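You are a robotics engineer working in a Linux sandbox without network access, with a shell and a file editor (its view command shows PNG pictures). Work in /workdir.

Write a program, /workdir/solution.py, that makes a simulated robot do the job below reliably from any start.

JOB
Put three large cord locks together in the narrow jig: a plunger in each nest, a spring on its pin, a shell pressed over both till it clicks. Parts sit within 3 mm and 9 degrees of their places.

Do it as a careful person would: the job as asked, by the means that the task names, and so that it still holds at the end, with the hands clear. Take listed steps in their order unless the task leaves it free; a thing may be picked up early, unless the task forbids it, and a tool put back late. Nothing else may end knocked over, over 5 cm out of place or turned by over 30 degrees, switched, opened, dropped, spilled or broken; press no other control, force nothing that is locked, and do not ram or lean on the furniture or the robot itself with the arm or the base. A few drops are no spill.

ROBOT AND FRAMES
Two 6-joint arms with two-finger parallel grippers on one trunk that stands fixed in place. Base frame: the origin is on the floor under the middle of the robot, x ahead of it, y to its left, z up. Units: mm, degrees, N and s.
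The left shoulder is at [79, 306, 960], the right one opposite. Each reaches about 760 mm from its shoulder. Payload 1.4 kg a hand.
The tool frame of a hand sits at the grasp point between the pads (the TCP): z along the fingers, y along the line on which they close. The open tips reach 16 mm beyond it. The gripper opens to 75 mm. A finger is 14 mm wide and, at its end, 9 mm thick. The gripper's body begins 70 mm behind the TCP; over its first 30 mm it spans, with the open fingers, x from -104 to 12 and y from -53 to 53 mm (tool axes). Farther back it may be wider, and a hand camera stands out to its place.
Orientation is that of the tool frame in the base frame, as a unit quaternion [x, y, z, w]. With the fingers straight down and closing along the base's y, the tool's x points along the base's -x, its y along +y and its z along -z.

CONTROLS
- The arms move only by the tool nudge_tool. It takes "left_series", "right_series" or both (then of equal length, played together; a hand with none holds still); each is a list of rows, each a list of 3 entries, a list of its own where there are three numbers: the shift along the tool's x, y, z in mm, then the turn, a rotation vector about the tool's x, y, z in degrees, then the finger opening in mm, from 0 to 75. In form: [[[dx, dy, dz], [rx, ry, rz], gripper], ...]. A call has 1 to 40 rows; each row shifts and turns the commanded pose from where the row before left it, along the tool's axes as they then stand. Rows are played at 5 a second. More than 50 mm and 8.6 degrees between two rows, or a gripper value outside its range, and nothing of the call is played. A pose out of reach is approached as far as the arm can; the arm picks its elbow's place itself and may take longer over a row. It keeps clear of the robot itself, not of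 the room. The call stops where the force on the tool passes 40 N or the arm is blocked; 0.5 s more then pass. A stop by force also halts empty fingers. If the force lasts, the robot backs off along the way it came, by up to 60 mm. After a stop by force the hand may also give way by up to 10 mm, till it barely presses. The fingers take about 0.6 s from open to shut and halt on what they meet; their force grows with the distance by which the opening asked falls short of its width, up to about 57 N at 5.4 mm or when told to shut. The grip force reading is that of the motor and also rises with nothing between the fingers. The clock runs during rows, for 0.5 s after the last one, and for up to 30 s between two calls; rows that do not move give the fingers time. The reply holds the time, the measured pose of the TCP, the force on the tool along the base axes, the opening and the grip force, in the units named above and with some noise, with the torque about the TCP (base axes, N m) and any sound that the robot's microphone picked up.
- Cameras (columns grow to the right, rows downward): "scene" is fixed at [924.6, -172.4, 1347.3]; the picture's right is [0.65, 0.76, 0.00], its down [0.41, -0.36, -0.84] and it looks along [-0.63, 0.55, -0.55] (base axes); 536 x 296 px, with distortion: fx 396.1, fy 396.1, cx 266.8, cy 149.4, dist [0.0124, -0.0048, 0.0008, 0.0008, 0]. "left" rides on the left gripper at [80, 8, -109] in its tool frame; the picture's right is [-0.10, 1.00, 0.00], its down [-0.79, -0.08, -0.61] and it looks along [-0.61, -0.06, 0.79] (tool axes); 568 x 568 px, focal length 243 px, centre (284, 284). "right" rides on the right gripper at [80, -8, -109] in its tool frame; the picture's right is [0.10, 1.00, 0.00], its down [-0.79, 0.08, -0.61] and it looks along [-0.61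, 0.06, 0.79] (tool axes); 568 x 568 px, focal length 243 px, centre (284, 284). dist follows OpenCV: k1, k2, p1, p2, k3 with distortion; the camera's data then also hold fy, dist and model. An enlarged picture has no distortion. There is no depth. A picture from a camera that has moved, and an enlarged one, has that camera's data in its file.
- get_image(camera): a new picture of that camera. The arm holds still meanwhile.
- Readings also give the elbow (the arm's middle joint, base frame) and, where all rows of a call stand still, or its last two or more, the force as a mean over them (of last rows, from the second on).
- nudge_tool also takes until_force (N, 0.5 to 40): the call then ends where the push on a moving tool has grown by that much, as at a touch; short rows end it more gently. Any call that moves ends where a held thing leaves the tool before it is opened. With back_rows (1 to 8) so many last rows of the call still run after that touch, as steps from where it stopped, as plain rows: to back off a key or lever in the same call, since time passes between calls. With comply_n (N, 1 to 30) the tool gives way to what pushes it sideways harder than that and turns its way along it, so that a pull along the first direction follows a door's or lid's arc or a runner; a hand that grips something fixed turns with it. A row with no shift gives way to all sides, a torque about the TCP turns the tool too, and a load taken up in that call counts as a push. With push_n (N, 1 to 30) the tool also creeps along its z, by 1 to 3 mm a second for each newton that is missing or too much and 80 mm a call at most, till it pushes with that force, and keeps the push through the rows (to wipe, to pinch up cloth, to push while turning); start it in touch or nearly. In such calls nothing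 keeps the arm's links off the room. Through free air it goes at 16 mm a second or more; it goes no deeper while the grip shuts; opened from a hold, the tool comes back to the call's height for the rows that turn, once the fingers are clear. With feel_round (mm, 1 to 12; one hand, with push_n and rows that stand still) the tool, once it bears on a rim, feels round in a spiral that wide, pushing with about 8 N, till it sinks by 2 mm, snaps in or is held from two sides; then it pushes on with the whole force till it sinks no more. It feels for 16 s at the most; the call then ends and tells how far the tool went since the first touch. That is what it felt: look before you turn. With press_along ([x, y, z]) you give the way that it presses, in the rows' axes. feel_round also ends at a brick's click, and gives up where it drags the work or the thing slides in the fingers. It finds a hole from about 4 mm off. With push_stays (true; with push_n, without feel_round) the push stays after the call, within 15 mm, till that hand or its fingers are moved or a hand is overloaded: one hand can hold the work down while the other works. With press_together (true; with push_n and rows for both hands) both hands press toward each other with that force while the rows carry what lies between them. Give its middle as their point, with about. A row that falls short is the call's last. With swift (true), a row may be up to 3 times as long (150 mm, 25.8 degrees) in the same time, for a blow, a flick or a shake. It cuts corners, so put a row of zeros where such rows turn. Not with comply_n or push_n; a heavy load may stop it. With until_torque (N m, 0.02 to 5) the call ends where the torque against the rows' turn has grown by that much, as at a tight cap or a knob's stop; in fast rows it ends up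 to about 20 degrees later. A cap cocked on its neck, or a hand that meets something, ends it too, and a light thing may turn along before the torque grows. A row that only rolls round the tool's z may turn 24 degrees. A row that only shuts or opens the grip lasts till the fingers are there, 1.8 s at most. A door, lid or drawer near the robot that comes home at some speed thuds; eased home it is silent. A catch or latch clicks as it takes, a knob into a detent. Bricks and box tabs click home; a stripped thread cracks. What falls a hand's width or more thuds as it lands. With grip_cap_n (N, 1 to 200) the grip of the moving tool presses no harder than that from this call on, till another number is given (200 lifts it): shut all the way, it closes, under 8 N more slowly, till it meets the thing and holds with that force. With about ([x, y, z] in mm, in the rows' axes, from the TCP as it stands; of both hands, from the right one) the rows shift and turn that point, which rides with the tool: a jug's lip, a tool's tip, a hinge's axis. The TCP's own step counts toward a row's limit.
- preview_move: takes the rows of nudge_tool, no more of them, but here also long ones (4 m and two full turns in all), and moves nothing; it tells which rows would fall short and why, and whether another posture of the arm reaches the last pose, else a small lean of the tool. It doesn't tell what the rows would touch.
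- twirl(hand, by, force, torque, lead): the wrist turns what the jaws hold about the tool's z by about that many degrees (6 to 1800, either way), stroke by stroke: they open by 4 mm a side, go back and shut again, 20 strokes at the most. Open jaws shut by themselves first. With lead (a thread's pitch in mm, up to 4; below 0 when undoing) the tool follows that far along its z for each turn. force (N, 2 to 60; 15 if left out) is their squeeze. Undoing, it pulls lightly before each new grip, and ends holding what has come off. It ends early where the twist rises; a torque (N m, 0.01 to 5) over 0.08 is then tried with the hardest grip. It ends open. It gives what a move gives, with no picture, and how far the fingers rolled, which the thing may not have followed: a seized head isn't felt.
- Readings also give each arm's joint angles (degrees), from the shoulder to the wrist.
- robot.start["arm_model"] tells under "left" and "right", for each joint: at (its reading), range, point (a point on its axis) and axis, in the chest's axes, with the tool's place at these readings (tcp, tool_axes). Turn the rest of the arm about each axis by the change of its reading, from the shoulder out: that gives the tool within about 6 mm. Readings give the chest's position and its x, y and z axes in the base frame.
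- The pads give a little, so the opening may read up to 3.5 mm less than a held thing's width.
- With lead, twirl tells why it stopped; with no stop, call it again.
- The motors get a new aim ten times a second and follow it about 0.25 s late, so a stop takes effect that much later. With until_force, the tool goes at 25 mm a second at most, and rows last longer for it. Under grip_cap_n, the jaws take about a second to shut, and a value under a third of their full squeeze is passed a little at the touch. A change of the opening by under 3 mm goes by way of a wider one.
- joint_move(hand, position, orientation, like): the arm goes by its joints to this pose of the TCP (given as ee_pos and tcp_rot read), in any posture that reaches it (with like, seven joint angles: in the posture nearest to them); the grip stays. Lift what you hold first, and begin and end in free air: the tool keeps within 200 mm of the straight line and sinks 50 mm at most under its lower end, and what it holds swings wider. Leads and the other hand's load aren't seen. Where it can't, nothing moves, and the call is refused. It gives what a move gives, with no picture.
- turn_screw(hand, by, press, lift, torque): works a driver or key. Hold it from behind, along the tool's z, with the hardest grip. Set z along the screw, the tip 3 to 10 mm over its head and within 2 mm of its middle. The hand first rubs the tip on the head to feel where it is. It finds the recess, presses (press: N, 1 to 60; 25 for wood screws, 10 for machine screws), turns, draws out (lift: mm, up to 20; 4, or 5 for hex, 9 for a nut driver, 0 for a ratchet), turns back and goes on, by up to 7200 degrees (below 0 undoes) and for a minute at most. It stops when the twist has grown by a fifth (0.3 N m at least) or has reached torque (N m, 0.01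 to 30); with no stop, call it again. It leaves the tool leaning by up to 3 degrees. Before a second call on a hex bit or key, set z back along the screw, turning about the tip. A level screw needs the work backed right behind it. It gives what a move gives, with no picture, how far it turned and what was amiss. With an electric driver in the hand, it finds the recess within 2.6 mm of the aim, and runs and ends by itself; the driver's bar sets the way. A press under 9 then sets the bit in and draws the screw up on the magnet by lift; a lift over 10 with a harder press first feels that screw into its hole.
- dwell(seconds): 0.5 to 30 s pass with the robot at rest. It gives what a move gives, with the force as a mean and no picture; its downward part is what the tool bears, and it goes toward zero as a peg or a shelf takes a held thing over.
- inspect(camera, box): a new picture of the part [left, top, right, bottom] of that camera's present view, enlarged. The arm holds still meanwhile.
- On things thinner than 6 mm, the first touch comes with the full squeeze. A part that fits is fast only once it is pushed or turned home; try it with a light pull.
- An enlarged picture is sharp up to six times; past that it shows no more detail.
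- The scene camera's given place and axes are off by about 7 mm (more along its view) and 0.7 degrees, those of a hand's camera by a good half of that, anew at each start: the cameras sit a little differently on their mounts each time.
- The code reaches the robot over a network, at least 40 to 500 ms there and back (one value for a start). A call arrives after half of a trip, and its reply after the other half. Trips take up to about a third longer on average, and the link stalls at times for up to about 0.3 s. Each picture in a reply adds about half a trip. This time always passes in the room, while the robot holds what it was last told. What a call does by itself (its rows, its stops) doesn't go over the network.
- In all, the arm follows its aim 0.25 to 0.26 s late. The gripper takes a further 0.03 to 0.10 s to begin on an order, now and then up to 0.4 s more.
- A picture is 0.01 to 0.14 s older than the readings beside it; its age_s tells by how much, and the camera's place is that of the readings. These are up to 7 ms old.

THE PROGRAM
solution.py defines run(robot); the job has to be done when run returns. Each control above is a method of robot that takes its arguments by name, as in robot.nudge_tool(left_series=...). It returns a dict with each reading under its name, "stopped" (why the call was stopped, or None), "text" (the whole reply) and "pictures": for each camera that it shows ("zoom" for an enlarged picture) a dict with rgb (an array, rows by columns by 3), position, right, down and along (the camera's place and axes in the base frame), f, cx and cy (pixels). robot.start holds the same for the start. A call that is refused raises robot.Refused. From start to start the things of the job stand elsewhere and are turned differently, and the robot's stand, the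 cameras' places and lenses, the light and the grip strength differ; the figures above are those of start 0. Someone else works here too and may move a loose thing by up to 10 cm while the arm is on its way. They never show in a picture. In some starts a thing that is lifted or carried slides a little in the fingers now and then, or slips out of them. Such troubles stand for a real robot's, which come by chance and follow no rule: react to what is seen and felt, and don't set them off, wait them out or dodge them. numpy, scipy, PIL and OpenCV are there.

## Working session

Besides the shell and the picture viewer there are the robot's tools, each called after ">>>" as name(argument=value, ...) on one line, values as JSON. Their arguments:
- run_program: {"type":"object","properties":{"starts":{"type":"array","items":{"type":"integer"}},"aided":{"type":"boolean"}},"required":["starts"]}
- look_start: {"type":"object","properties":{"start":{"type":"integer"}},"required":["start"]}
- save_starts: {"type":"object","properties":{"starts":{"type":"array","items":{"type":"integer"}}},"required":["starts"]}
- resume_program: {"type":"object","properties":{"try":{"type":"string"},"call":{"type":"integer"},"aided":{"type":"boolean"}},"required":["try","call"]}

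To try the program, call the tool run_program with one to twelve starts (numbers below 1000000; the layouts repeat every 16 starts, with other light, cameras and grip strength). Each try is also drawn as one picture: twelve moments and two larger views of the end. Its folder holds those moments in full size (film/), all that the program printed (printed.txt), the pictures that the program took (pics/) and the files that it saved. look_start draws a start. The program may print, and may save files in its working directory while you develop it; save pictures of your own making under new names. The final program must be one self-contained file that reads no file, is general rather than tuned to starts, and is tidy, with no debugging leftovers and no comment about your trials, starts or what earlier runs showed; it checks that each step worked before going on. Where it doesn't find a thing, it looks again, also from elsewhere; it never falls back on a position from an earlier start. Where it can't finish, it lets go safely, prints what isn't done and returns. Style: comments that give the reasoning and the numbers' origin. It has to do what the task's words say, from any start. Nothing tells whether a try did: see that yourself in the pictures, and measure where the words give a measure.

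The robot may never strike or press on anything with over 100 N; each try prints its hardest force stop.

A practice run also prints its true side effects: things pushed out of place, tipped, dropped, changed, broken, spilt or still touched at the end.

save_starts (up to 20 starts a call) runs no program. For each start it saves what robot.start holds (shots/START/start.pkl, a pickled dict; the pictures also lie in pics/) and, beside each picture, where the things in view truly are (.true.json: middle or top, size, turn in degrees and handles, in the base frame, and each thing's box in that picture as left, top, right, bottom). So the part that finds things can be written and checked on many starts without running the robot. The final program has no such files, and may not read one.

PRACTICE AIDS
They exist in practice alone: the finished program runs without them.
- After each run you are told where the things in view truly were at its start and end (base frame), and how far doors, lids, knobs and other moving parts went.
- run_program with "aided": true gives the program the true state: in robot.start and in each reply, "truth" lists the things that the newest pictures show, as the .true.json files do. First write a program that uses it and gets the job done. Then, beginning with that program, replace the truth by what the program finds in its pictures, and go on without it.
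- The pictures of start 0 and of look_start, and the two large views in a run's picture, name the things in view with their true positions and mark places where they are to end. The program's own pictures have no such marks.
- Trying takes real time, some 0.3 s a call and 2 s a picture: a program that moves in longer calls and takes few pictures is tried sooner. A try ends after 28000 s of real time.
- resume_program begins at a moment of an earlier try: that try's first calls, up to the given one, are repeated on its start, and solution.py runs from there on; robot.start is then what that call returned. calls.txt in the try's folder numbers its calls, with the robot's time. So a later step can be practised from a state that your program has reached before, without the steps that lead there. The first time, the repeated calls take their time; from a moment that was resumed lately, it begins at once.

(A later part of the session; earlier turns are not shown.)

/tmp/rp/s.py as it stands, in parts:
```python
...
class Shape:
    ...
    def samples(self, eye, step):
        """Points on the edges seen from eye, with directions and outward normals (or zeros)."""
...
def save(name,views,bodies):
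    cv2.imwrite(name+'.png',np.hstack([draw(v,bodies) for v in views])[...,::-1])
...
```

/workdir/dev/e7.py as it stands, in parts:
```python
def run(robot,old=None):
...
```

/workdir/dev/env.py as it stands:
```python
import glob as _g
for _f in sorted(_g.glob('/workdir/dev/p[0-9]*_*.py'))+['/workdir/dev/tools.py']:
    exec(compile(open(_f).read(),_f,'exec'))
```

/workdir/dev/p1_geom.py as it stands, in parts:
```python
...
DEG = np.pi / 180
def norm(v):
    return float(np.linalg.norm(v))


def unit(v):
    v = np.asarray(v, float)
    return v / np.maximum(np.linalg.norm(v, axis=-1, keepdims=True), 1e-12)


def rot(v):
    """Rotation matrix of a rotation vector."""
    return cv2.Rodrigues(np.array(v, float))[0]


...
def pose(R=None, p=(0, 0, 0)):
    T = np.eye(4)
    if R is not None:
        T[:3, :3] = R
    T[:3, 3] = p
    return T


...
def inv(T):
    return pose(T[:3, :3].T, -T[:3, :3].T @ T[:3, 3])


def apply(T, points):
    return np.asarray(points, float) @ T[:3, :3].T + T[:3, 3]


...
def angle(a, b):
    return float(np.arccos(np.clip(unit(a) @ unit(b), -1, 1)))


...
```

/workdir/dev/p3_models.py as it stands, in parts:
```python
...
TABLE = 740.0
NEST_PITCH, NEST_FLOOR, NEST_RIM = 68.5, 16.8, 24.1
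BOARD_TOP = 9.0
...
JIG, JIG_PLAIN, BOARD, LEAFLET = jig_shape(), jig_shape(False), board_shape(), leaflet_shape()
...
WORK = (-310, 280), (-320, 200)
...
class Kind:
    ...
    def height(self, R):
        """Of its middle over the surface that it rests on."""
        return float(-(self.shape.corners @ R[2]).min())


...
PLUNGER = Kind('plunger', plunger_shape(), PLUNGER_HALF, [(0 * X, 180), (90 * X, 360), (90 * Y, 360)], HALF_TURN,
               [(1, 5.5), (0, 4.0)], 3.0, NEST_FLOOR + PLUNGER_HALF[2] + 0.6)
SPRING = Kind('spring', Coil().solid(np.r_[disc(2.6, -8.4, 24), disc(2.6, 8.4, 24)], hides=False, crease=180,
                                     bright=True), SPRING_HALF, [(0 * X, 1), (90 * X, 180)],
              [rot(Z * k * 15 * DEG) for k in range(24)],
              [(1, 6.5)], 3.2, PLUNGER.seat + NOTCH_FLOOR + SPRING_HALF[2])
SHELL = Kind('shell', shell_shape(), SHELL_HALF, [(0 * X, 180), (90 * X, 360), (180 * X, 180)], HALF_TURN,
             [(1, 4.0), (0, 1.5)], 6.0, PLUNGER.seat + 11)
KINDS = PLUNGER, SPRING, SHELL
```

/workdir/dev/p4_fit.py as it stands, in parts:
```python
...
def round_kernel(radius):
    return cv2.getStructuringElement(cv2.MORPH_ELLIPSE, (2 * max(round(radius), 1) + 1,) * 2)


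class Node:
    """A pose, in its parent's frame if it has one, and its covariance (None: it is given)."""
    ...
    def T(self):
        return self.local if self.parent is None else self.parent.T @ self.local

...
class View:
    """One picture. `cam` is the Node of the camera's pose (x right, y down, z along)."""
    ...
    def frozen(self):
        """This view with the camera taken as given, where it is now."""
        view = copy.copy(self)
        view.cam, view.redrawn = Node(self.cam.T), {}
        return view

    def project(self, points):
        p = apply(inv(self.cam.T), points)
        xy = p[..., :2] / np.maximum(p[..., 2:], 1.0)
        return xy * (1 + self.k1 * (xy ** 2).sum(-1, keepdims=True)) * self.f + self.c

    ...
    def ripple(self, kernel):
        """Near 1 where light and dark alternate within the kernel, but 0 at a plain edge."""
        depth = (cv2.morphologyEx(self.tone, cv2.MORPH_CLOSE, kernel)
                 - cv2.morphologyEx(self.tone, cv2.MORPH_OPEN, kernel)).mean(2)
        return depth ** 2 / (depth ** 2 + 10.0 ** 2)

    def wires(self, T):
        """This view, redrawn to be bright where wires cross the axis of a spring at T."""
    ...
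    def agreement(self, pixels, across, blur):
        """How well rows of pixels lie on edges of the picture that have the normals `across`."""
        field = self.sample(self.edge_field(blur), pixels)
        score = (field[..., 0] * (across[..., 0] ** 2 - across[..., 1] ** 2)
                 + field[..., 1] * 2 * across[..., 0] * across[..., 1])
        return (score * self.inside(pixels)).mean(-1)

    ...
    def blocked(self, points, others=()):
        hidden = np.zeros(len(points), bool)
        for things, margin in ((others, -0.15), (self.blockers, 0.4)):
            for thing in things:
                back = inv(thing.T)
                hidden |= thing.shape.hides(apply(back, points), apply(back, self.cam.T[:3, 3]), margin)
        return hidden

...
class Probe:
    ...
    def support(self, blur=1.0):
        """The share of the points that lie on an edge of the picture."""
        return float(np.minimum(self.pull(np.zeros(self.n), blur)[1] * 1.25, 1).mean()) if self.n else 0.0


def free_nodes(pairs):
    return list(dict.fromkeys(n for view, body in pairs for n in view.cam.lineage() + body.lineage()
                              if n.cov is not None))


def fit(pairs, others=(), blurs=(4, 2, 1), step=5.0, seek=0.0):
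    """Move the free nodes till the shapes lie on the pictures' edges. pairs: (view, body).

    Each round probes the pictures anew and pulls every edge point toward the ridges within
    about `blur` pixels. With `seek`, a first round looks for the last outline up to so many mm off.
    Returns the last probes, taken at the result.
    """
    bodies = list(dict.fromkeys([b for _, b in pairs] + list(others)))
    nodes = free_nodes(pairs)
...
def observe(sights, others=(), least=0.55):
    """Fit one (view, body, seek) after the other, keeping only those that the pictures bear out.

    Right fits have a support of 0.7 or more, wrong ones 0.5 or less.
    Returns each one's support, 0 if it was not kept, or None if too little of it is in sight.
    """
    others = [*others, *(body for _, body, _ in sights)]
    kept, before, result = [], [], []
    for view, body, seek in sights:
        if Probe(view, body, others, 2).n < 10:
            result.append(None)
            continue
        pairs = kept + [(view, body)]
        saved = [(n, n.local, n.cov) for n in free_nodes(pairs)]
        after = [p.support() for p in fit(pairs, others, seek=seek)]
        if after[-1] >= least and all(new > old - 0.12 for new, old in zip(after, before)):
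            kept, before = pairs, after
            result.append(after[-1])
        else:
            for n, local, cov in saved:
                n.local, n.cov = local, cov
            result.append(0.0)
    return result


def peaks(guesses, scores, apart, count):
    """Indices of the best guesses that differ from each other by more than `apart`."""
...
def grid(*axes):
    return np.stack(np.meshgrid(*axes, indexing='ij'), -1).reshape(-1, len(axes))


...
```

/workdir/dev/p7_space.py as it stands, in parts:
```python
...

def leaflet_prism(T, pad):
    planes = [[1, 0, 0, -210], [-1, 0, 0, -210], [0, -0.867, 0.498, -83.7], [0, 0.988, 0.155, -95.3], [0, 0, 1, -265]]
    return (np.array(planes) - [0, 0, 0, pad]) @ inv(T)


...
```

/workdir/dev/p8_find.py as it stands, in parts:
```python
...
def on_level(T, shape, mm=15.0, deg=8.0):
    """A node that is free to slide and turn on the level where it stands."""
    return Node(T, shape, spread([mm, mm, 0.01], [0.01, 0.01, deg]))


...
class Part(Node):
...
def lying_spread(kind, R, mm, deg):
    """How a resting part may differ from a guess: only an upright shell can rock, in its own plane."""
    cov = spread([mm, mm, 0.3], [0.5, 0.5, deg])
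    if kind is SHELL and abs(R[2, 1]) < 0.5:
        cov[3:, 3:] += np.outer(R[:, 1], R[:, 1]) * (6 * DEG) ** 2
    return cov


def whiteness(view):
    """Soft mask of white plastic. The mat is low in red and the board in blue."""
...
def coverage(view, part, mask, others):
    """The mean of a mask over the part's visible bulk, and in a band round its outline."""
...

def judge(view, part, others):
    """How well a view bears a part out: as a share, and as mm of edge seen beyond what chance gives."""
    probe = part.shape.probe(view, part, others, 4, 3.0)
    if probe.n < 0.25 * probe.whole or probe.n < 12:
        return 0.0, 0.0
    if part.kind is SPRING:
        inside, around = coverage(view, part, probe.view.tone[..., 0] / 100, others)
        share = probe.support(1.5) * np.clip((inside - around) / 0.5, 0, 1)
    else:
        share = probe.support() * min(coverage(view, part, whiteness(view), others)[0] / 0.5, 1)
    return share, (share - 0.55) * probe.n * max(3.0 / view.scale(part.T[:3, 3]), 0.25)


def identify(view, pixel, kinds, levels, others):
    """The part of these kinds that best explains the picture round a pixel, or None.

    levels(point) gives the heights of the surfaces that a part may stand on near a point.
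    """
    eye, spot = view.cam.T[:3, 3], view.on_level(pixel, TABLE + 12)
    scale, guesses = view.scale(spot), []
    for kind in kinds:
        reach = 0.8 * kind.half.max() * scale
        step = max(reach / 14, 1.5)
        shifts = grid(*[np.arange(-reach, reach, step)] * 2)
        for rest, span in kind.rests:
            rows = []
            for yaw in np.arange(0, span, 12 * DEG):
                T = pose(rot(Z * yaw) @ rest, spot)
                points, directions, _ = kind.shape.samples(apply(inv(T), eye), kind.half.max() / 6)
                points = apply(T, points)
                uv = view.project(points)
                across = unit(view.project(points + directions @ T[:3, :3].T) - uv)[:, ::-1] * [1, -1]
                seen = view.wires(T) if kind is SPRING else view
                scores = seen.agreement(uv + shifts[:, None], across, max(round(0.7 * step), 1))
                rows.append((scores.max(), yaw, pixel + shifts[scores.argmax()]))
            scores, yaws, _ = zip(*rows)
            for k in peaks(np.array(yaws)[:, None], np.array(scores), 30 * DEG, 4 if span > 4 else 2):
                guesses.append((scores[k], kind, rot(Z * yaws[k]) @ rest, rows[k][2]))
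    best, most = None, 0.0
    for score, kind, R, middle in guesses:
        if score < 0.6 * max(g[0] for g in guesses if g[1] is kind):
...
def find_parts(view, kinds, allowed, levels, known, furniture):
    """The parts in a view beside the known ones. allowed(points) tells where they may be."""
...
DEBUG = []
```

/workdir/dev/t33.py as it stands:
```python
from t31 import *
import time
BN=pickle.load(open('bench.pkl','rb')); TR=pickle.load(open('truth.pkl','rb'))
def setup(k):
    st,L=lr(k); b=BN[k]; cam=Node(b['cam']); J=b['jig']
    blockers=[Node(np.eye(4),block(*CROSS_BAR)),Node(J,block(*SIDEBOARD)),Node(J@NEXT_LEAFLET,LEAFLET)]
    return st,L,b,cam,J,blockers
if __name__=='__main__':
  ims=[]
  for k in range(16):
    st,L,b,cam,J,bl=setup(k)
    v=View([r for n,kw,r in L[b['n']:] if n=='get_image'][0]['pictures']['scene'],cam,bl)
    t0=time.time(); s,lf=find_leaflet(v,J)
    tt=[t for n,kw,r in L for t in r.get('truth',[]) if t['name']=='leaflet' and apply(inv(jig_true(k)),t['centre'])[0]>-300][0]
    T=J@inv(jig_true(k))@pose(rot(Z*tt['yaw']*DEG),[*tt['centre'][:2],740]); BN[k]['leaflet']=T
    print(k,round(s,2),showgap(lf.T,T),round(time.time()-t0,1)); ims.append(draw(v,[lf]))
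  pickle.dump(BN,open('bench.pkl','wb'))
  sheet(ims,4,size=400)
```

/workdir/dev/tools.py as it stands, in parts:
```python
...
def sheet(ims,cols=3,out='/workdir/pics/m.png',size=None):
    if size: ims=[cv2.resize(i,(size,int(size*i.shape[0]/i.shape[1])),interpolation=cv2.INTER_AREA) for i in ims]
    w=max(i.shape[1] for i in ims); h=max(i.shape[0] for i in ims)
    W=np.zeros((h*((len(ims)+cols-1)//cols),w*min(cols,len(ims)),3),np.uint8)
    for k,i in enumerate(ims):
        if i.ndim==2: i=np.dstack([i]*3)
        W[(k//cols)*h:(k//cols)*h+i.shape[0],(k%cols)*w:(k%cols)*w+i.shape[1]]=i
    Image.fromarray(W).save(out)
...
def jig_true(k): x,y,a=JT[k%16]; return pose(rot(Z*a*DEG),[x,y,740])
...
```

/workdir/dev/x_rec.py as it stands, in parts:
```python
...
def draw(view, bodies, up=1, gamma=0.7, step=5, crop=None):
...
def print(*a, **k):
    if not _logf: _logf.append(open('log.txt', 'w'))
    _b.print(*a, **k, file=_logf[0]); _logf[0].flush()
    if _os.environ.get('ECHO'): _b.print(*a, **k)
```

View /workdir/pics/m.png

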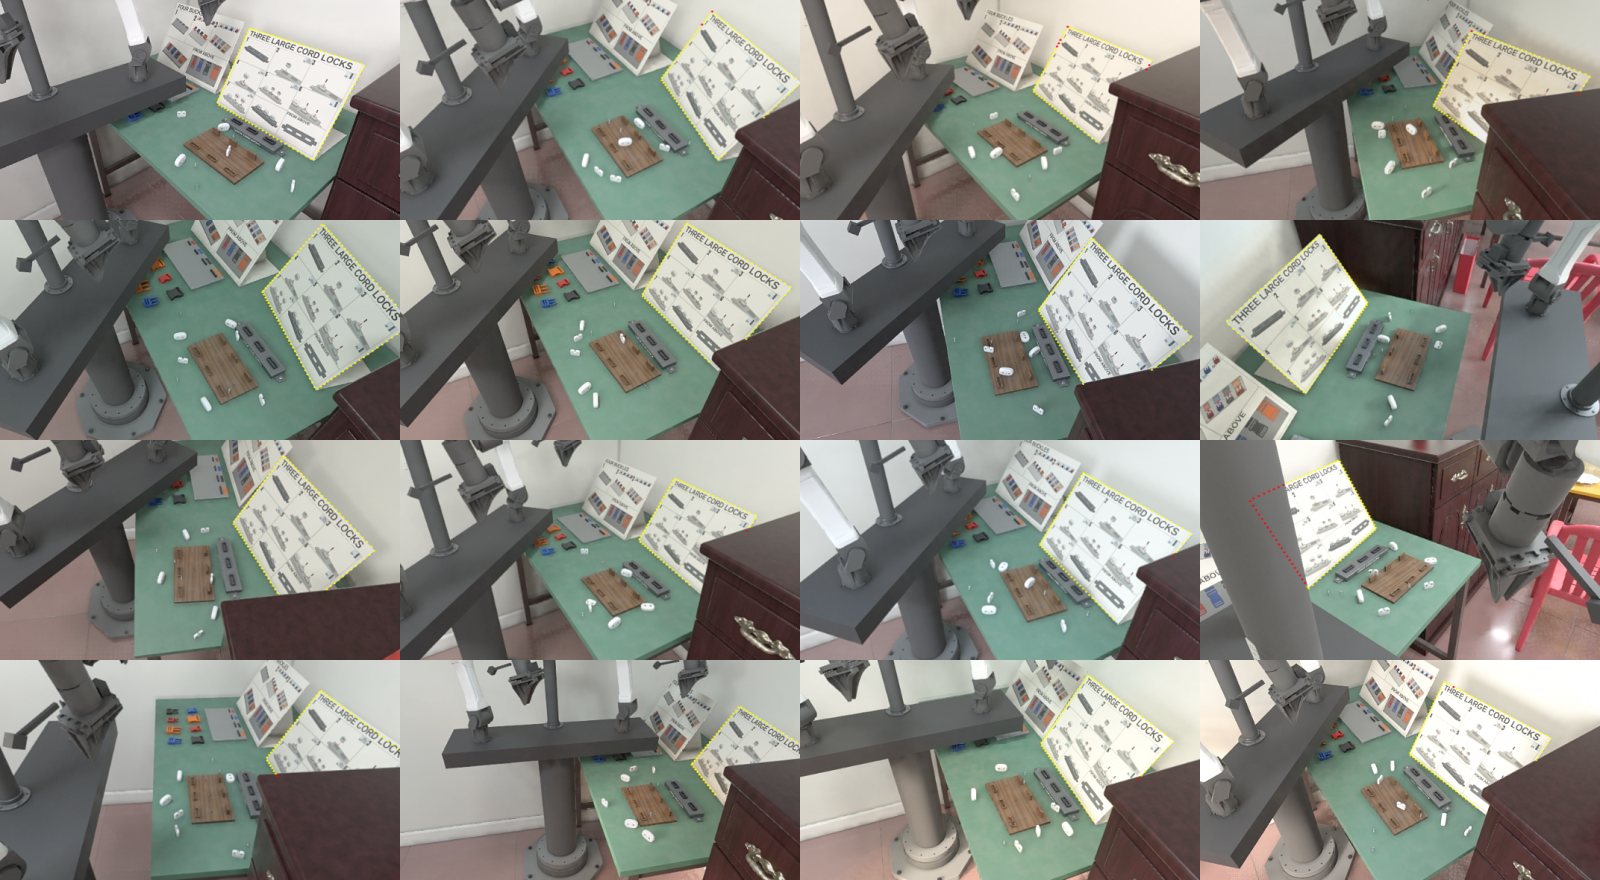

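```bash
cd /workdir/dev; cat > t34.py <<'E'
from t33 import *
import env
def lev(J,Bd):
    def levels(p,margin=14):
        out=[]; inside=False
        for T,half,top in((Bd,(110,64),BOARD_TOP),(J,(105,26),NEST_FLOOR)):
            d=(np.abs(apply(inv(T),p)[:2])-half).max()
            if d<margin: out.append(TABLE+top)
            inside|=d<-margin
        return out+([] if inside else [TABLE])
    return levels
def allow(J):
    def allowed(p):
        p=apply(inv(J),p); return (p[:,0]>WORK[0][0])&(p[:,0]<WORK[0][1])&(p[:,1]>WORK[1][0])&(p[:,1]<WORK[1][1])
    return allowed
if __name__=='__main__':
  ims=[]
  for k in map(int,sys.argv[1:]):
    st,L,b,cam,J,bl=setup(k); bl.append(Node(b['leaflet'],LEAFLET)); fur=[Node(J,JIG_PLAIN),Node(b['board'],BOARD)]
    C=J@inv(jig_true(k))
    for (n,kw,r),t in zip(L[-9:],TR[k]):
        v=View(r['pictures']['zoom'],cam,bl); t0=time.time(); DEBUG[:]=[np.zeros(2)]
        ps=find_parts(v,KINDS,allow(J),lev(J,b['board']),[],fur); out=[]
        for p in ps:
            tt=min(TR[k],key=lambda t:norm(apply(C,t['centre'])-p.T[:3,3])); e=p.T[:3,3]-apply(C,tt['centre'])
            good=p.kind.name in tt['name'] and norm(e)<3 and abs(angle(p.T[:3,2],Z)/DEG-tt['tilt'])<10
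            out.append(f"{'' if good else 'BAD '}{p.kind.name[:3]} {p.share:.2f}"+(f" {e.round(1)} t{angle(p.T[:3,2],Z)/DEG:.0f}" if not good or p.kind is SPRING and tt is t else ''))
        miss=not any(norm(p.T[:3,3]-apply(C,t['centre']))<4 for p in ps)
        bad=any('BAD' in o for o in out)
        if miss or bad or 'spr' in t['name']: print(k,t['name'][11:14],'MISS' if miss else '',out,len(DEBUG)-1,round(time.time()-t0,1))
        if miss or bad:
            im=draw(v,ps)
            for p in DEBUG: cv2.circle(im,tuple(int(x) for x in p),4,(255,0,255))
            cv2.putText(im,str(k),(2,12),0,.5,(255,255,0)); ims.append(im)
  if ims: sheet(ims[:15],3,f'/workdir/pics/m{sys.argv[1]}.png')
E
export OMP_NUM_THREADS=1; (python t34.py 0 1 2 3 4 5 6 7 > o0.txt & python t34.py 8 9 10 11 12 13 14 15 > o8.txt; wait); cat o0.txt o8.txt | cut -c1-170
```

```text
0 spr  ['she 0.95', 'plu 0.80', 'spr 0.97 [ 0.3 -0.   0.4] t0'] 2 4.2
0 spr  ['BAD she 0.62 [ 29.5 104.3  -7.6] t90', 'she 0.97', 'plu 0.93', 'spr 0.86 [0.9 0.1 0.4] t0'] 16 15.1
0 she  ['BAD she 0.68 [ 47.1 115.9   0.1] t0', 'she 0.93', 'plu 0.98'] 4 15.2
0 she  ['BAD plu 0.70 [  8.7 108.8   1.3] t90', 'she 0.97', 'spr 0.89'] 21 21.0
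0 she  ['she 0.92', 'BAD spr 0.92 [-4.6  4.  -5.4] t90'] 0 2.3
0 spr  ['spr 0.94 [0.9 0.2 0.4] t0'] 2 1.3
1 spr MISS ['she 0.96', 'she 0.97', 'BAD spr 0.83 [-1.   7.7 -5.4] t90', 'BAD spr 0.83 [-0.6  5.5 -5.4] t90'] 7 6.3
1 plu  ['she 0.99', 'plu 0.93', 'plu 0.92', 'BAD plu 0.70 [ 1.9 10.   1.3] t90'] 0 8.1
1 plu  ['plu 0.96', 'BAD spr 0.86 [ 2.7  5.6 -5.4] t90'] 8 8.7
1 spr  ['she 0.94', 'she 1.00', 'BAD spr 0.82 [-1.2  5.4 -5.4] t90', 'spr 0.98 [0.  0.2 0.4] t0'] 1 6.6
1 she  ['she 1.00', 'she 0.96', 'BAD spr 0.81 [-0.6  5.4 -5.4] t90', 'spr 0.90'] 12 6.8
1 she  ['she 0.99', 'she 0.91', 'BAD spr 0.68 [-1.7  5.5 -5.4] t90'] 6 5.3
1 spr MISS ['plu 0.95', 'BAD plu 0.74 [ 96.9 -30.5   3.4] t0', 'BAD spr 0.89 [ 2.8  6.3 -5.4] t90'] 13 19.0
2 spr MISS ['plu 0.93', 'BAD spr 0.74 [-1.2  6.9 -5.4] t90'] 0 2.2
2 spr  ['plu 0.90', 'she 0.82', 'spr 0.91 [1.8 0.3 0.4] t0'] 0 3.1
2 spr MISS ['plu 0.91'] 19 17.2
3 plu  ['she 1.00', 'she 0.95', 'plu 0.95', 'BAD plu 0.82 [10.4  1.3  1.3] t90', 'BAD spr 0.65 [-1.1  4.2 -5.4] t90'] 3 13.0
3 spr  ['BAD she 0.81 [-0.2  1.1  0. ] t178', 'she 0.99', 'BAD she 0.73 [94.3 86.7  6. ] t180', 'spr 0.94', 'spr 0.88 [ 1.5 -0.1  0.4] t0'] 0 7.1
3 spr  ['she 1.00', 'she 0.96', 'plu 0.98', 'BAD plu 0.83 [10.8  1.2  1.3] t90', 'spr 0.72 [ 1.7 -0.3  0.4] t0', 'spr 0.84'] 1 11.6
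3 plu MISS ['spr 0.94'] 2 3.8
3 spr  ['BAD she 0.69 [3.9 0.7 0. ] t0', 'spr 0.96 [ 1.9 -1.9  0.4] t0'] 4 5.6
3 she  ['she 0.97', 'plu 0.95', 'BAD she 0.94 [0.3 2.  0. ] t178', 'BAD plu 0.86 [-10.4  17.4 -11.9] t90', 'BAD spr 0.71 [-1.2  4.9 -5.4] t90', 'BAD spr 0.83 [-1.4  5.  -
3 she  ['she 1.00', 'she 0.97', 'plu 0.95', 'BAD plu 0.82 [10.1  1.3  1.3] t90', 'spr 0.87'] 3 11.7
4 plu  ['she 0.99', 'plu 0.89', 'BAD spr 0.67 [ 62.2 -52.6   7.4] t90'] 6 4.8
4 spr  ['spr 0.98 [-0.2  0.5  0.4] t0'] 0 0.7
4 spr  ['plu 0.93', 'spr 0.86 [-0.5 -0.2  0.4] t0'] 3 2.9
4 spr  ['she 0.94', 'spr 0.95 [ 0.2 -1.   0.4] t0'] 5 3.1
5 she  ['she 1.00', 'plu 0.92', 'BAD spr 0.70 [-1.4  5.  -5.4] t90'] 0 5.0
5 spr  ['she 1.00', 'plu 0.91', 'plu 0.91', 'plu 1.00', 'spr 0.92 [ 0.6 -0.   0.4] t0'] 1 8.1
5 spr  ['BAD she 0.65 [ 97.9 111.1   6. ] t180', 'BAD plu 0.67 [0.8 1.8 1.3] t90', 'BAD she 0.76 [ 53.1 134.1   6. ] t1', 'spr 0.87 [0.7 0.1 0.4] t0'] 3 12.5
5 spr  ['spr 0.95 [ 1.4 -0.9  0.6] t90'] 0 0.9
6 plu  ['BAD she 0.73 [52.4 69.1  2. ] t178', 'BAD she 0.70 [62.3 84.9  8. ] t174', 'plu 0.94', 'BAD spr 0.99 [-1.7  4.5 -5.4] t90'] 6 18.1
6 spr  ['she 0.94', 'plu 0.99', 'spr 0.89 [ 1.  -0.6  0.4] t0'] 0 4.1
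6 she  ['she 0.98', 'BAD she 0.98 [1.3 0.1 0. ] t180'] 0 4.9
6 she  ['BAD she 0.68 [58.7 88.7  8. ] t173', 'she 0.99', 'she 0.95', 'BAD she 0.64 [ 37.6 100.7   0. ] t2', 'BAD plu 0.69 [17.8 -7.   3.3] t90', 'BAD she 0.62 [100.7  17
6 she  ['she 1.00', 'she 1.00', 'BAD she 0.69 [39.1 99.4  0. ] t2', 'she 0.93', 'BAD plu 0.76 [11.3  2.4  5.4] t0'] 30 55.8
6 spr MISS ['she 0.99', 'BAD plu 0.63 [48.5 64.4 -0.6] t0', 'plu 0.94', 'BAD spr 0.95 [-1.6  4.5 -5.4] t90'] 8 17.3
6 spr  ['plu 0.98', 'BAD plu 0.72 [-77.8  33.4   3.4] t0', 'spr 0.96 [-0.1 -0.2  0.4] t0'] 1 4.5
7 plu  ['BAD she 0.70 [127.7 -45.6   2. ] t179', 'plu 0.98', 'BAD spr 0.82 [ 0.8 -4.8 -5.4] t90'] 18 14.1
7 spr  ['she 0.98', 'BAD she 0.71 [ 5.4 -7.2 -7.5] t90', 'spr 0.98 [-0.5  1.5  0.4] t0', 'spr 0.67'] 27 15.8
7 plu  ['she 0.96', 'BAD plu 0.94 [-2.1  2.3 -0.6] t0'] 0 3.6
7 spr  ['she 0.98', 'spr 0.78', 'spr 0.75 [0.2 0.9 0.4] t0'] 24 7.1
7 spr  ['BAD she 0.94 [-4.4 -4.1  0. ] t179', 'plu 0.99', 'spr 0.98 [-0.9  0.5  0.4] t0'] 17 7.6
7 she  ['she 0.98', 'BAD plu 0.99 [-1.3  2.6  3.3] t90', 'spr 0.77'] 28 13.3
7 she  ['plu 1.00', 'she 0.96', 'BAD spr 1.00 [ 0.7 -6.2 -5.4] t90'] 14 9.9
8 spr  ['she 0.90', 'spr 0.97', 'spr 0.87 [0.4 1.6 0.4] t0'] 7 6.3
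8 spr MISS ['she 1.00', 'plu 0.98'] 8 5.9
8 plu  ['she 0.92', 'BAD she 0.67 [ 69.  119.3   2.1] t178', 'plu 0.89'] 5 14.3
8 spr MISS ['she 0.98', 'BAD plu 0.87 [-4.9 11.1 -5.7] t90', 'spr 0.77', 'BAD spr 0.70 [-0.5  2.7 -5.4] t90', 'spr 0.80'] 8 5.5
8 she  ['she 0.93', 'plu 0.90', 'BAD spr 0.97 [-2.3  2.5 -5.4] t90'] 2 4.7
9 plu MISS ['she 1.00', 'plu 0.85', 'BAD plu 0.77 [ 1.8 -3.2  3.4] t90', 'BAD spr 0.79 [-2.4  5.7 -5.4] t90'] 1 8.1
9 plu  ['plu 0.93', 'BAD spr 0.79 [-0.2  4.7 -5.4] t90', 'BAD spr 0.74 [-1.4 10.3 -5.4] t90', 'spr 0.65'] 1 4.3
9 plu  ['plu 0.83', 'BAD plu 1.00 [  0.8  18.9 -10.9] t90', 'BAD plu 0.79 [ 1.8 -3.3  3.3] t90', 'spr 0.98'] 1 9.1
9 she  ['she 1.00', 'she 1.00', 'BAD plu 0.79 [ 1.4 -3.   3.3] t90', 'plu 0.99', 'spr 1.00'] 1 12.5
9 she  ['she 0.98', 'spr 0.81', 'BAD spr 0.94 [-1.9 12.8 -8.6] t0'] 12 9.7
9 spr MISS ['she 0.96', 'plu 0.89', 'BAD she 0.90 [-8.   6.3  2. ] t4', 'BAD spr 0.69 [-2.8 12.5 -5.4] t90'] 12 11.0
9 spr MISS ['she 0.96', 'plu 0.91', 'BAD spr 0.77 [-1.2  7.  -5.4] t90', 'BAD spr 0.90 [-2.3 12.7 -8.6] t0'] 4 5.7
9 spr  ['she 1.00', 'plu 0.84', 'BAD plu 0.77 [ 1.7 -3.6  3.3] t90', 'spr 0.81 [-0.   0.1  0.4] t0'] 1 7.8
10 spr  ['she 0.92', 'spr 0.86 [ 1.8 -0.5  0.4] t0'] 16 12.7
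10 plu  ['she 1.00', 'plu 0.92', 'BAD plu 0.81 [-6.9 -3.8  1.3] t90', 'spr 0.98'] 0 6.6
10 plu  ['plu 0.97', 'BAD spr 0.98 [ 1.7  4.6 -5.4] t90'] 3 2.5
10 spr  ['she 0.99', 'plu 0.94', 'spr 0.90 [ 0.3 -0.2  0.4] t0'] 0 3.3
10 she  ['she 0.97', 'she 0.99', 'BAD plu 0.70 [ 82.9 139.6 -11.6] t0', 'BAD spr 0.91 [ 0.8  5.3 -5.4] t90'] 13 10.5
10 spr MISS ['plu 0.96', 'BAD spr 0.98 [ 2.   5.2 -5.4] t90'] 10 18.1
11 spr  ['she 1.00', 'spr 0.98 [-0.8  1.4  0.4] t0', 'spr 1.00'] 3 9.0
11 plu MISS ['she 1.00', 'BAD plu 0.94 [ 8.1  9.4 -9.6] t0', 'BAD plu 0.70 [  2.8 158.6  -9.6] t0', 'BAD spr 1.00 [ 3.8  6.6 -5.4] t90'] 19 11.8
11 spr  ['she 1.00', 'spr 0.99', 'spr 0.96 [-1.1  0.5  0.4] t0'] 3 6.8
11 spr  ['plu 0.96', 'BAD plu 0.83 [19.8 13.7 -5.7] t90', 'spr 0.99 [0.2 0.8 0.4] t0'] 0 4.8
11 she  ['she 0.97', 'BAD she 0.80 [-5.5  1.8 -7.5] t90'] 3 4.7
11 she  ['she 0.98', 'BAD she 0.79 [ 52.7 151.7   0.1] t0'] 25 16.2
12 plu  ['she 1.00', 'plu 0.93', 'BAD she 0.62 [-49.2  25.3   0. ] t0', 'BAD plu 0.93 [-0.9 -3.4  3.3] t90', 'BAD she 0.62 [-1.7  6.5 -7.5] t90'] 0 8.5
12 she  ['she 1.00', 'BAD she 0.73 [-61.6  33.3   0. ] t0', 'spr 0.91', 'BAD spr 0.83 [ 43.8 -38.2  -2.4] t90'] 7 14.6
12 she  ['she 0.99', 'BAD spr 0.62 [ 2.5  7.4 -5.4] t90'] 10 4.3
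12 spr MISS ['BAD plu 0.76 [0.  2.8 1.3] t90', 'she 1.00', 'BAD spr 0.62 [ 1.9  8.5 -5.4] t90'] 2 6.5
12 spr  ['she 1.00', 'spr 0.73 [ 1.  -1.7  0.4] t0', 'spr 0.65'] 3 3.9
12 spr MISS ['plu 0.92'] 0 2.5
13 plu  ['she 0.98', 'plu 0.95', 'plu 0.98', 'BAD she 0.63 [-119.2  145.4    2. ] t1', 'spr 0.97'] 5 17.5
13 spr  ['she 0.98', 'plu 0.94', 'plu 0.97', 'spr 0.93', 'spr 0.98 [0.9 0.5 0.4] t0'] 12 12.1
13 plu  ['she 1.00', 'plu 0.91', 'BAD plu 0.77 [6.6 5.5 1.3] t90'] 0 6.7
13 spr  ['BAD she 0.78 [-0.  -0.8  0. ] t179', 'she 0.97', 'spr 0.98 [ 1.  -0.4  0.4] t0'] 6 8.5
13 spr  ['spr 0.93 [-0.   0.9  0.4] t0', 'spr 0.89', 'spr 1.00'] 11 3.8
13 she  ['she 0.97', 'she 1.00', 'BAD she 0.70 [-12.5  -6.8   0. ] t0'] 1 9.0
14 plu  ['she 1.00', 'plu 0.97', 'plu 1.00', 'BAD spr 0.76 [-16.8   8.1  -3.6] t0'] 14 24.1
14 spr  ['she 0.99', 'BAD she 0.69 [-4.8 15.5  0. ] t1', 'spr 0.95 [ 0.6 -0.3  0.4] t0', 'spr 0.98'] 16 9.9
14 spr  ['she 0.99', 'BAD she 0.65 [-17.8 132.4   6.1] t179', 'BAD plu 0.71 [  2.3 125.8   3.4] t0', 'spr 0.95', 'spr 0.89 [1.6 0.1 0.4] t0'] 13 12.4
14 spr  ['plu 0.92', 'BAD plu 0.81 [-0.7 -0.8 -3.6] t0', 'spr 0.93 [ 1.3 -1.1  0.4] t0'] 0 4.7
15 spr  ['plu 1.00', 'she 1.00', 'spr 0.95 [ 0.8 -0.5  0.4] t0'] 6 8.0
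15 she  ['she 0.97', 'BAD she 0.69 [ 61.2 102.4   0. ] t179', 'she 1.00', 'plu 0.95'] 9 21.0
15 spr  ['spr 0.99 [ 0.7 -0.8  0.4] t0'] 2 3.4
15 spr  ['spr 0.99 [ 0.4 -1.2  0.4] t0', 'spr 0.99'] 0 0.7
```

View /workdir/pics/m0.png

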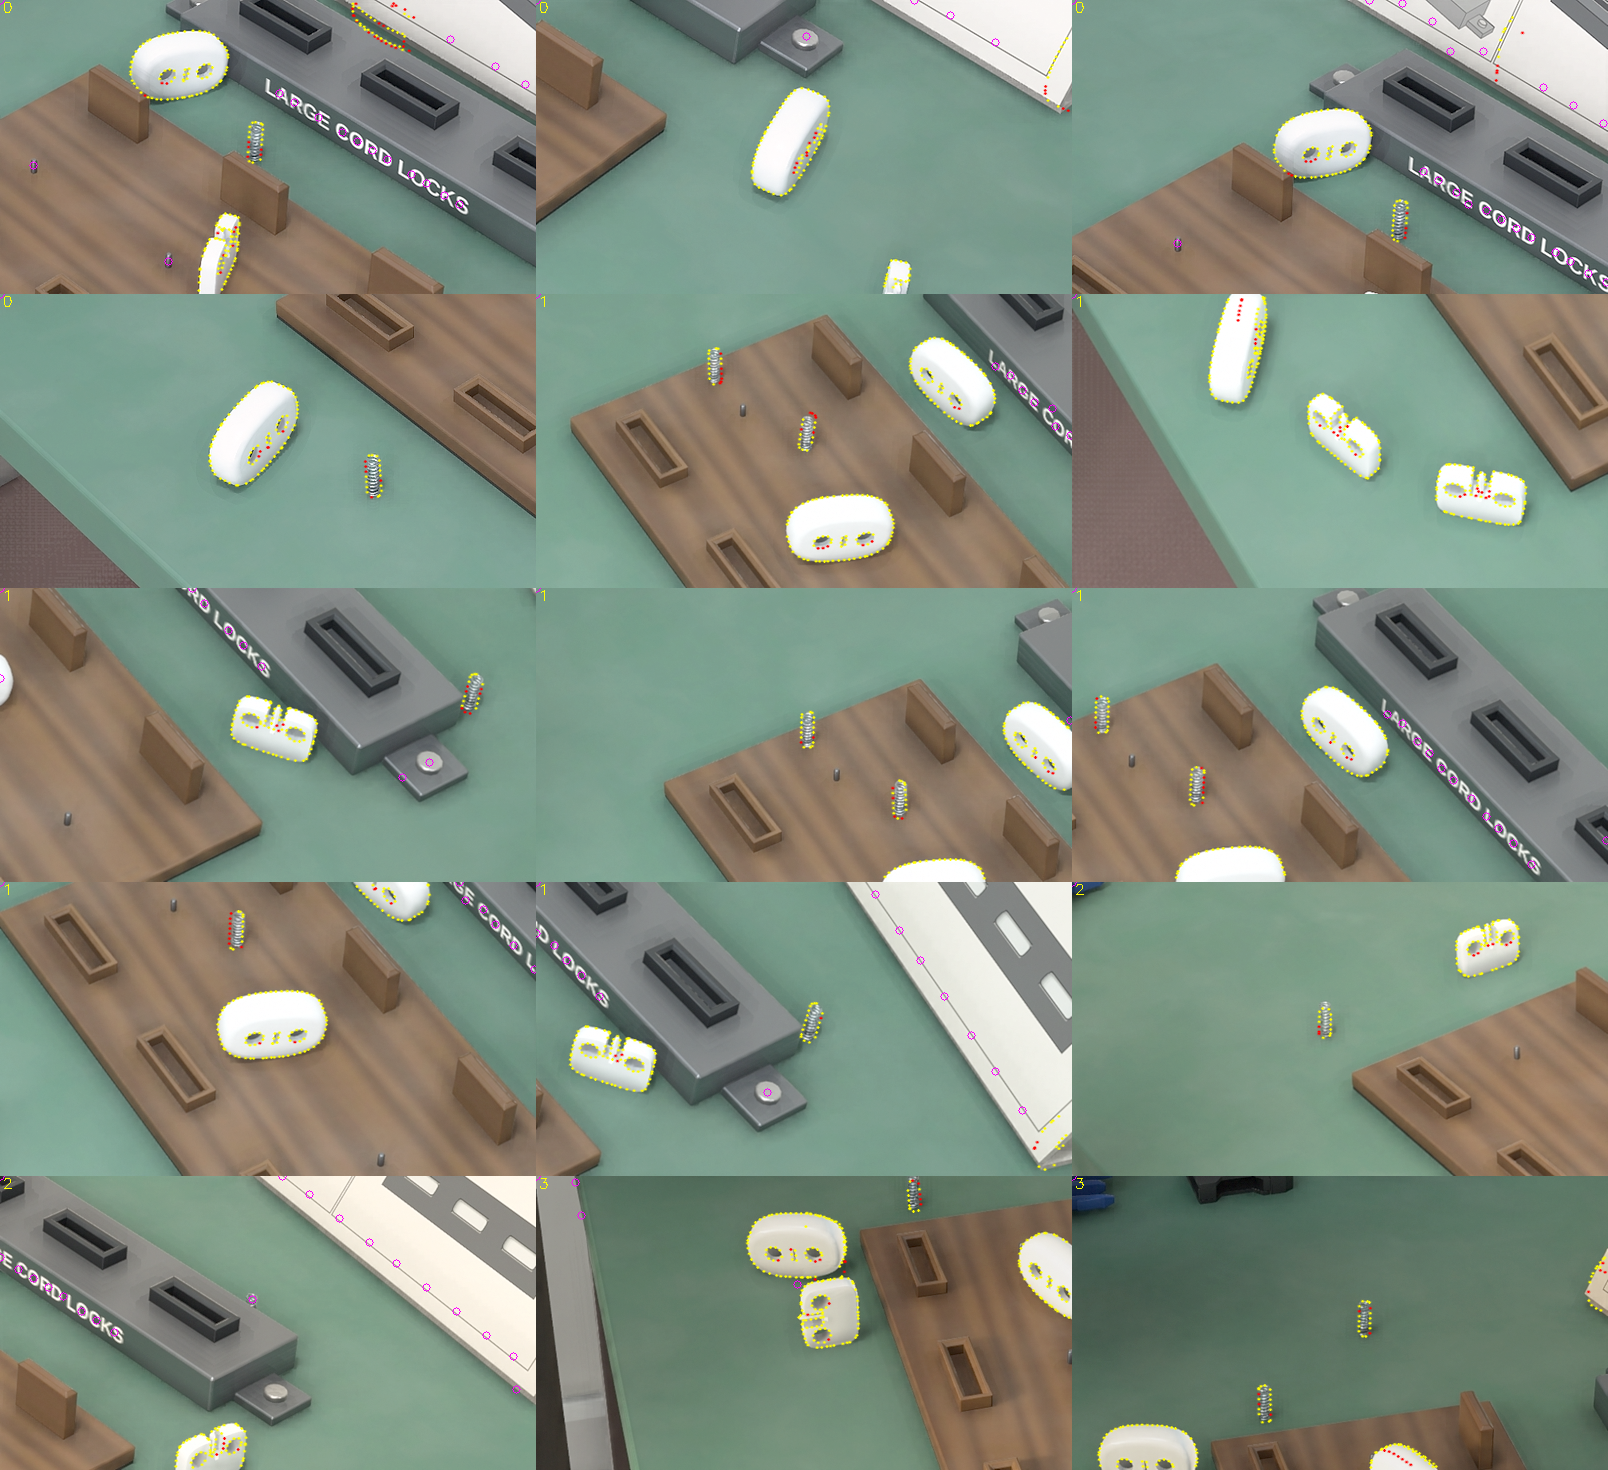

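```bash
cd /workdir/dev; python - <<'E'
s=open('p8_find.py').read()
a=s.index('def judge('); 
s=s[:a]+'''def judge(view, part, others):
    """How well a view bears a part out: as a share, and as mm of edge seen beyond what chance gives.

    The share is None if the view shows too little of the part.
    """
    probe = part.shape.probe(view, part, others, 4, 3.0)
    if probe.n < max(0.3 * probe.whole, 10) or not view.inside(view.project(apply(part.T, part.shape.corners))).all():
        return None, 0.0
    scale = view.scale(part.T[:3, 3])
    if part.kind is SPRING:
        inside, around = coverage(view, part, probe.view.tone[..., 0] / 100, others)
        share = probe.support(max(1.5, 0.4 * scale)) * np.clip((inside - around) / 0.5, 0, 1)
    else:
        share = probe.support(max(1.0, 0.17 * scale)) * min(coverage(view, part, whiteness(view), others)[0] / 0.5, 1)
    return share, (share - 0.55) * probe.n * max(3.0 / scale, 0.25)


def guess_poses(view, pixel, kind):
    """Slide a kind's outline round a pixel in all its resting poses: the best (score, turn, pixel)."""
    eye, spot = view.cam.T[:3, 3], view.on_level(pixel, TABLE + 12)
    reach = max(0.8 * kind.half.max(), 9) * view.scale(spot)
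    step = max(reach / 13, 1.5)
    shifts, guesses = grid(*[np.arange(-reach, reach, step)] * 2), []
    for rest, span in kind.rests:
        yaws, scores, middles = np.arange(0, span, 12 * DEG), [], []
        for yaw in yaws:
            T = pose(rot(Z * yaw) @ rest, spot)
            points, directions, _ = kind.shape.samples(apply(inv(T), eye), kind.half.max() / 6)
            points = apply(T, points)
            uv = view.project(points)
            across = unit(view.project(points + directions @ T[:3, :3].T) - uv)[:, ::-1] * [1, -1]
            seen = view.wires(T) if kind is SPRING else view
            score = seen.agreement(uv + shifts[:, None], across, max(round(0.7 * step), 1))
            scores.append(score.max())
            middles.append(pixel + shifts[score.argmax()])
        guesses += [(scores[k], rot(Z * yaws[k]) @ rest, middles[k])
                    for k in peaks(yaws[:, None], np.array(scores), 30 * DEG, 4 if span > 4 else 2)]
    return [g for g in guesses if g[0] > 0.65 * max(g[0] for g in guesses)]


def identify(views, pixel, kinds, levels, others):
    """The part of these kinds that best explains the views round a pixel of the first, or None.

    levels(point, margin) gives the heights of the surfaces that a part may stand on near a point.
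    """
    view, best, most = views[0], None, -5.0
    spot = view.on_level(pixel, TABLE + 12)
    blurs = np.array([1.2, 0.7, 0.4]) * np.clip(view.scale(spot), 2.5, 4)
    guesses = [(kind, *guess) for kind in kinds for guess in guess_poses(view, pixel, kind)]
    for kind, score, R, middle in guesses:
        for level in levels(spot, 18) if score > 0.5 * max(g[1] for g in guesses) else ():
            T = pose(R, view.on_level(middle, level + kind.height(R)))
            if level not in levels(T[:3, 3], 3):
                continue
            part = Part(kind, T, lying_spread(kind, R, 3, 10))
            pairs = [(v, part) for v in views]
            restore = remember(n for n in free_nodes(pairs) if n is not part)
            fit(pairs, others, blurs, 3.0)
            shares, lengths = zip(*(judge(v, part, others) for v in views))
            restore()
            # Most parts stand upright: it takes 6 mm more of edge to believe otherwise.
            evidence = sum(lengths) - 6 * (R[2, 2] < 0.5)
            if (shares[0] or 0) > 0.66 and evidence > most:
                best, most, part.share = part, evidence, shares[0]
    return best


def find_parts(view, allowed, levels, known, furniture):
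    """The parts in a view beside the known ones. allowed(points) tells where on the table they may be."""
    view, found = view.frozen(), []
    scale = view.scale(view.on_level(view.size / 2, TABLE))
    white = cv2.morphologyEx(whiteness(view), cv2.MORPH_OPEN, round_kernel(2 * scale))
    wiry = view.ripple(round_kernel(0.9 * scale)) * (1 - cv2.dilate(white, round_kernel(1.5 * scale)))
    for mask, size, kinds in ((white, 4, (PLUNGER, SHELL)), (wiry, 2, (SPRING,))):
        mask = cv2.GaussianBlur(mask, (0, 0), size * scale)
        pixels = np.argwhere(mask[::3, ::3] > 0.3)[:, ::-1] * 3
        spots = view.on_level(pixels, TABLE + 1)
        keep = allowed(spots)
        keep[keep] = ~view.blocked(spots[keep])
        pixels = pixels[keep]

        def unexplained(part):
            hull = cv2.convexHull(view.project(apply(part.T, part.shape.corners)).astype(np.float32))
            return np.array([cv2.pointPolygonTest(hull, p, True) < -2.5 * scale for p in pixels.tolist()], bool)

        for part in (*known, *found):
            pixels = pixels[unexplained(part)]
        for _ in range(30):
            if not len(pixels):
                break
            pixel = pixels[mask[pixels[:, 1], pixels[:, 0]].argmax()]
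            part = identify([view], pixel, kinds, levels, [*furniture, *known, *found])
            pixels = pixels[np.linalg.norm(pixels - pixel, axis=1) > 3.5 * size * scale]
            if part and allowed(part.T[None, :3, 3])[0] and all(
                    norm(part.T[:3, 3] - p.T[:3, 3]) > 7 for p in (*known, *found)):
                found.append(part)
                pixels = pixels[unexplained(part)]
            elif DEBUG: DEBUG.append(pixel)
    return found

DEBUG = []

'''
open('p8_find.py','w').write(s)
s=open('p4_fit.py').read()
s=s.replace('''def fit(pairs''','''def remember(nodes):
    """A function that puts these nodes back as they are now."""
    saved = [(n, n.local, n.cov) for n in nodes]

    def restore():
        for n, local, cov in saved:
            n.local, n.cov = local, cov
    return restore


def fit(pairs''')
s=s.replace("        saved = [(n, n.local, n.cov) for n in free_nodes(pairs)]\n","        restore = remember(free_nodes(pairs))\n")
s=s.replace('''            for n, local, cov in saved:
                n.local, n.cov = local, cov
            result.append(0.0)''','''            restore()
            result.append(0.0)''')
open('p4_fit.py','w').write(s)
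s=open('p7_space.py').read()
s=s.replace('''def leaflet_prism(T, pad):''','''def outside(planes, points):
    return (np.asarray(points) @ planes[:, :3].T + planes[:, 3]).max(-1)


def leaflet_prism(T, pad):''')
open('p7_space.py','w').write(s)
s=open('t34.py').read()
s=s.replace("def allow(J):","def allow(J,Lf):").replace("p=apply(inv(J),p); return ","o=outside(leaflet_prism(Lf,10),p)>0; p=apply(inv(J),p); return o&").replace("find_parts(v,KINDS,allow(J),","find_parts(v,allow(J,b['leaflet']),")
s=s.replace("if miss or bad or 'spr' in t['name']: print","tot+=time.time()-t0\n        if miss or bad: print").replace("  ims=[]\n","  ims=[]; tot=0\n")+"  print('time',tot)\n"
open('t34.py','w').write(s)
E
export OMP_NUM_THREADS=1; (python t34.py 0 1 2 3 4 5 6 7 > o0.txt & python t34.py 8 9 10 11 12 13 14 15 > o8.txt; wait); cat o0.txt o8.txt | cut -c1-170
```

```text
1 she  ['she 0.99', 'BAD spr 0.68 [-1.7  5.5 -5.4] t90'] 9 9.6
2 spr MISS ['plu 0.93', 'BAD spr 0.74 [-1.2  6.8 -5.4] t90'] 0 2.4
2 spr MISS ['BAD spr 0.94 [ 2.5 10.5 -5.4] t90'] 11 4.7
3 plu  ['she 0.95', 'plu 0.95', 'BAD plu 0.86 [10.6  1.4  1.3] t90'] 10 15.5
3 plu MISS ['spr 0.93'] 2 3.3
3 she  ['she 0.97', 'plu 0.95', 'BAD plu 0.85 [10.6  1.3  1.3] t90', 'BAD spr 0.72 [-1.3  5.  -5.4] t90'] 10 18.0
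3 she  ['she 1.00', 'plu 0.95', 'BAD plu 0.81 [-10.6  17.4 -11.9] t90', 'spr 0.87'] 8 17.1
5 plu  ['plu 0.93', 'plu 0.92', 'BAD plu 0.68 [ 1.8 -3.9  1.3] t90', 'spr 0.86'] 3 7.4
7 plu  ['BAD plu 0.94 [-2.1  2.3 -0.6] t0'] 3 5.5
time 465.87989950180054
8 spr MISS ['she 1.00', 'plu 0.98'] 8 5.9
9 plu  ['plu 0.93', 'BAD spr 0.77 [-0.1  4.8 -5.4] t90'] 2 2.3
9 plu  ['plu 0.84', 'BAD plu 0.76 [ 1.6 -3.4  3.3] t90', 'spr 0.98'] 2 7.1
9 she  ['she 0.98', 'spr 0.81', 'BAD spr 0.98 [-1.8 12.6 -8.6] t0'] 9 3.7
9 spr MISS ['she 0.97', 'BAD plu 0.74 [-2.6  7.9 -8.8] t90', 'spr 0.66'] 16 11.9
9 spr MISS ['she 0.96', 'plu 0.91', 'BAD spr 0.90 [-2.3 12.7 -8.6] t0', 'BAD spr 0.76 [-1.2  6.8 -5.4] t90'] 5 4.5
9 spr  ['plu 0.84', 'BAD plu 0.79 [ 1.7 -3.7  3.3] t90', 'spr 0.83 [-0.   0.1  0.4] t0'] 7 15.2
11 plu MISS ['BAD plu 0.94 [ 8.1  9.4 -9.6] t0'] 20 8.6
12 spr MISS [] 8 8.4
12 spr MISS ['plu 0.92'] 0 1.3
13 spr  ['spr 0.91', 'BAD spr 0.75 [-3.2  4.  -5.4] t90', 'spr 0.98 [0.9 0.5 0.4] t0'] 20 17.9
time 470.8077971935272
```

```bash
cd /workdir/dev; python - <<'E'
from PIL import Image
import numpy as np
a=Image.open('/workdir/pics/m0.png'); b=Image.open('/workdir/pics/m8.png')
w=Image.new('RGB',(a.width,a.height+b.height)); w.paste(a,(0,0)); w.paste(b,(0,a.height)); w.save('/workdir/pics/m.png'); print(w.size)
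E
cat > t35.py <<'E'
from t34 import *
import cProfile,pstats
k=13;st,L,b,cam,J,bl=setup(k); bl.append(Node(b['leaflet'],LEAFLET)); fur=[Node(J,JIG_PLAIN),Node(b['board'],BOARD)]
v=View(L[-9][2]['pictures']['zoom'],cam,bl)
cProfile.run("find_parts(v,allow(J,b['leaflet']),lev(J,b['board']),[],fur)",'prof')
pstats.Stats('prof').sort_stats('cumtime').print_stats(22)
E
python t35.py | tail -28 | cut -c1-130
```

```text
(1608, 2058)
   Ordered by: cumulative time
   List reduced from 252 to 22 due to restriction <22>

   ncalls  tottime  percall  cumtime  percall filename:lineno(function)
        1    0.000    0.000    5.657    5.657 {built-in method builtins.exec}
        1    0.000    0.000    5.657    5.657 <string>:1(<module>)
        1    0.003    0.003    5.657    5.657 /workdir/dev/p8_find.py:183(find_parts)
        6    0.003    0.001    5.588    0.931 /workdir/dev/p8_find.py:156(identify)
       10    0.579    0.058    4.255    0.426 /workdir/dev/p8_find.py:133(guess_poses)
      572    0.405    0.001    2.293    0.004 /workdir/dev/p4_fit.py:119(agreement)
      697    0.294    0.000    1.116    0.002 /workdir/dev/p2_shape.py:59(samples)
    21725    1.086    0.000    1.086    0.000 {method 'reduce' of 'numpy.ufunc' objects}
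      125    0.058    0.000    1.009    0.008 /workdir/dev/p4_fit.py:148(__init__)
       25    0.026    0.001    0.975    0.039 /workdir/dev/p4_fit.py:219(fit)
     1816    0.766    0.000    0.975    0.001 /workdir/dev/p2_shape.py:46(hides)
      105    0.001    0.000    0.910    0.009 /workdir/dev/p2_shape.py:43(probe)
      727    0.289    0.000    0.851    0.001 /workdir/dev/p4_fit.py:82(inside)
      141    0.013    0.000    0.614    0.004 /workdir/dev/p4_fit.py:131(blocked)
     1423    0.009    0.000    0.570    0.000 {method 'all' of 'numpy.ndarray' objects}
     1200    0.010    0.000    0.567    0.000 /workdir/dev/p4_fit.py:85(sample)
     1200    0.485    0.000    0.485    0.000 {remap}
      572    0.123    0.000    0.430    0.001 /workdir/dev/p4_fit.py:110(edge_field)
      692    0.006    0.000    0.365    0.001 {method 'mean' of 'numpy.ndarray' objects}
       50    0.000    0.000    0.334    0.007 /workdir/dev/p8_find.py:174(<genexpr>)
```

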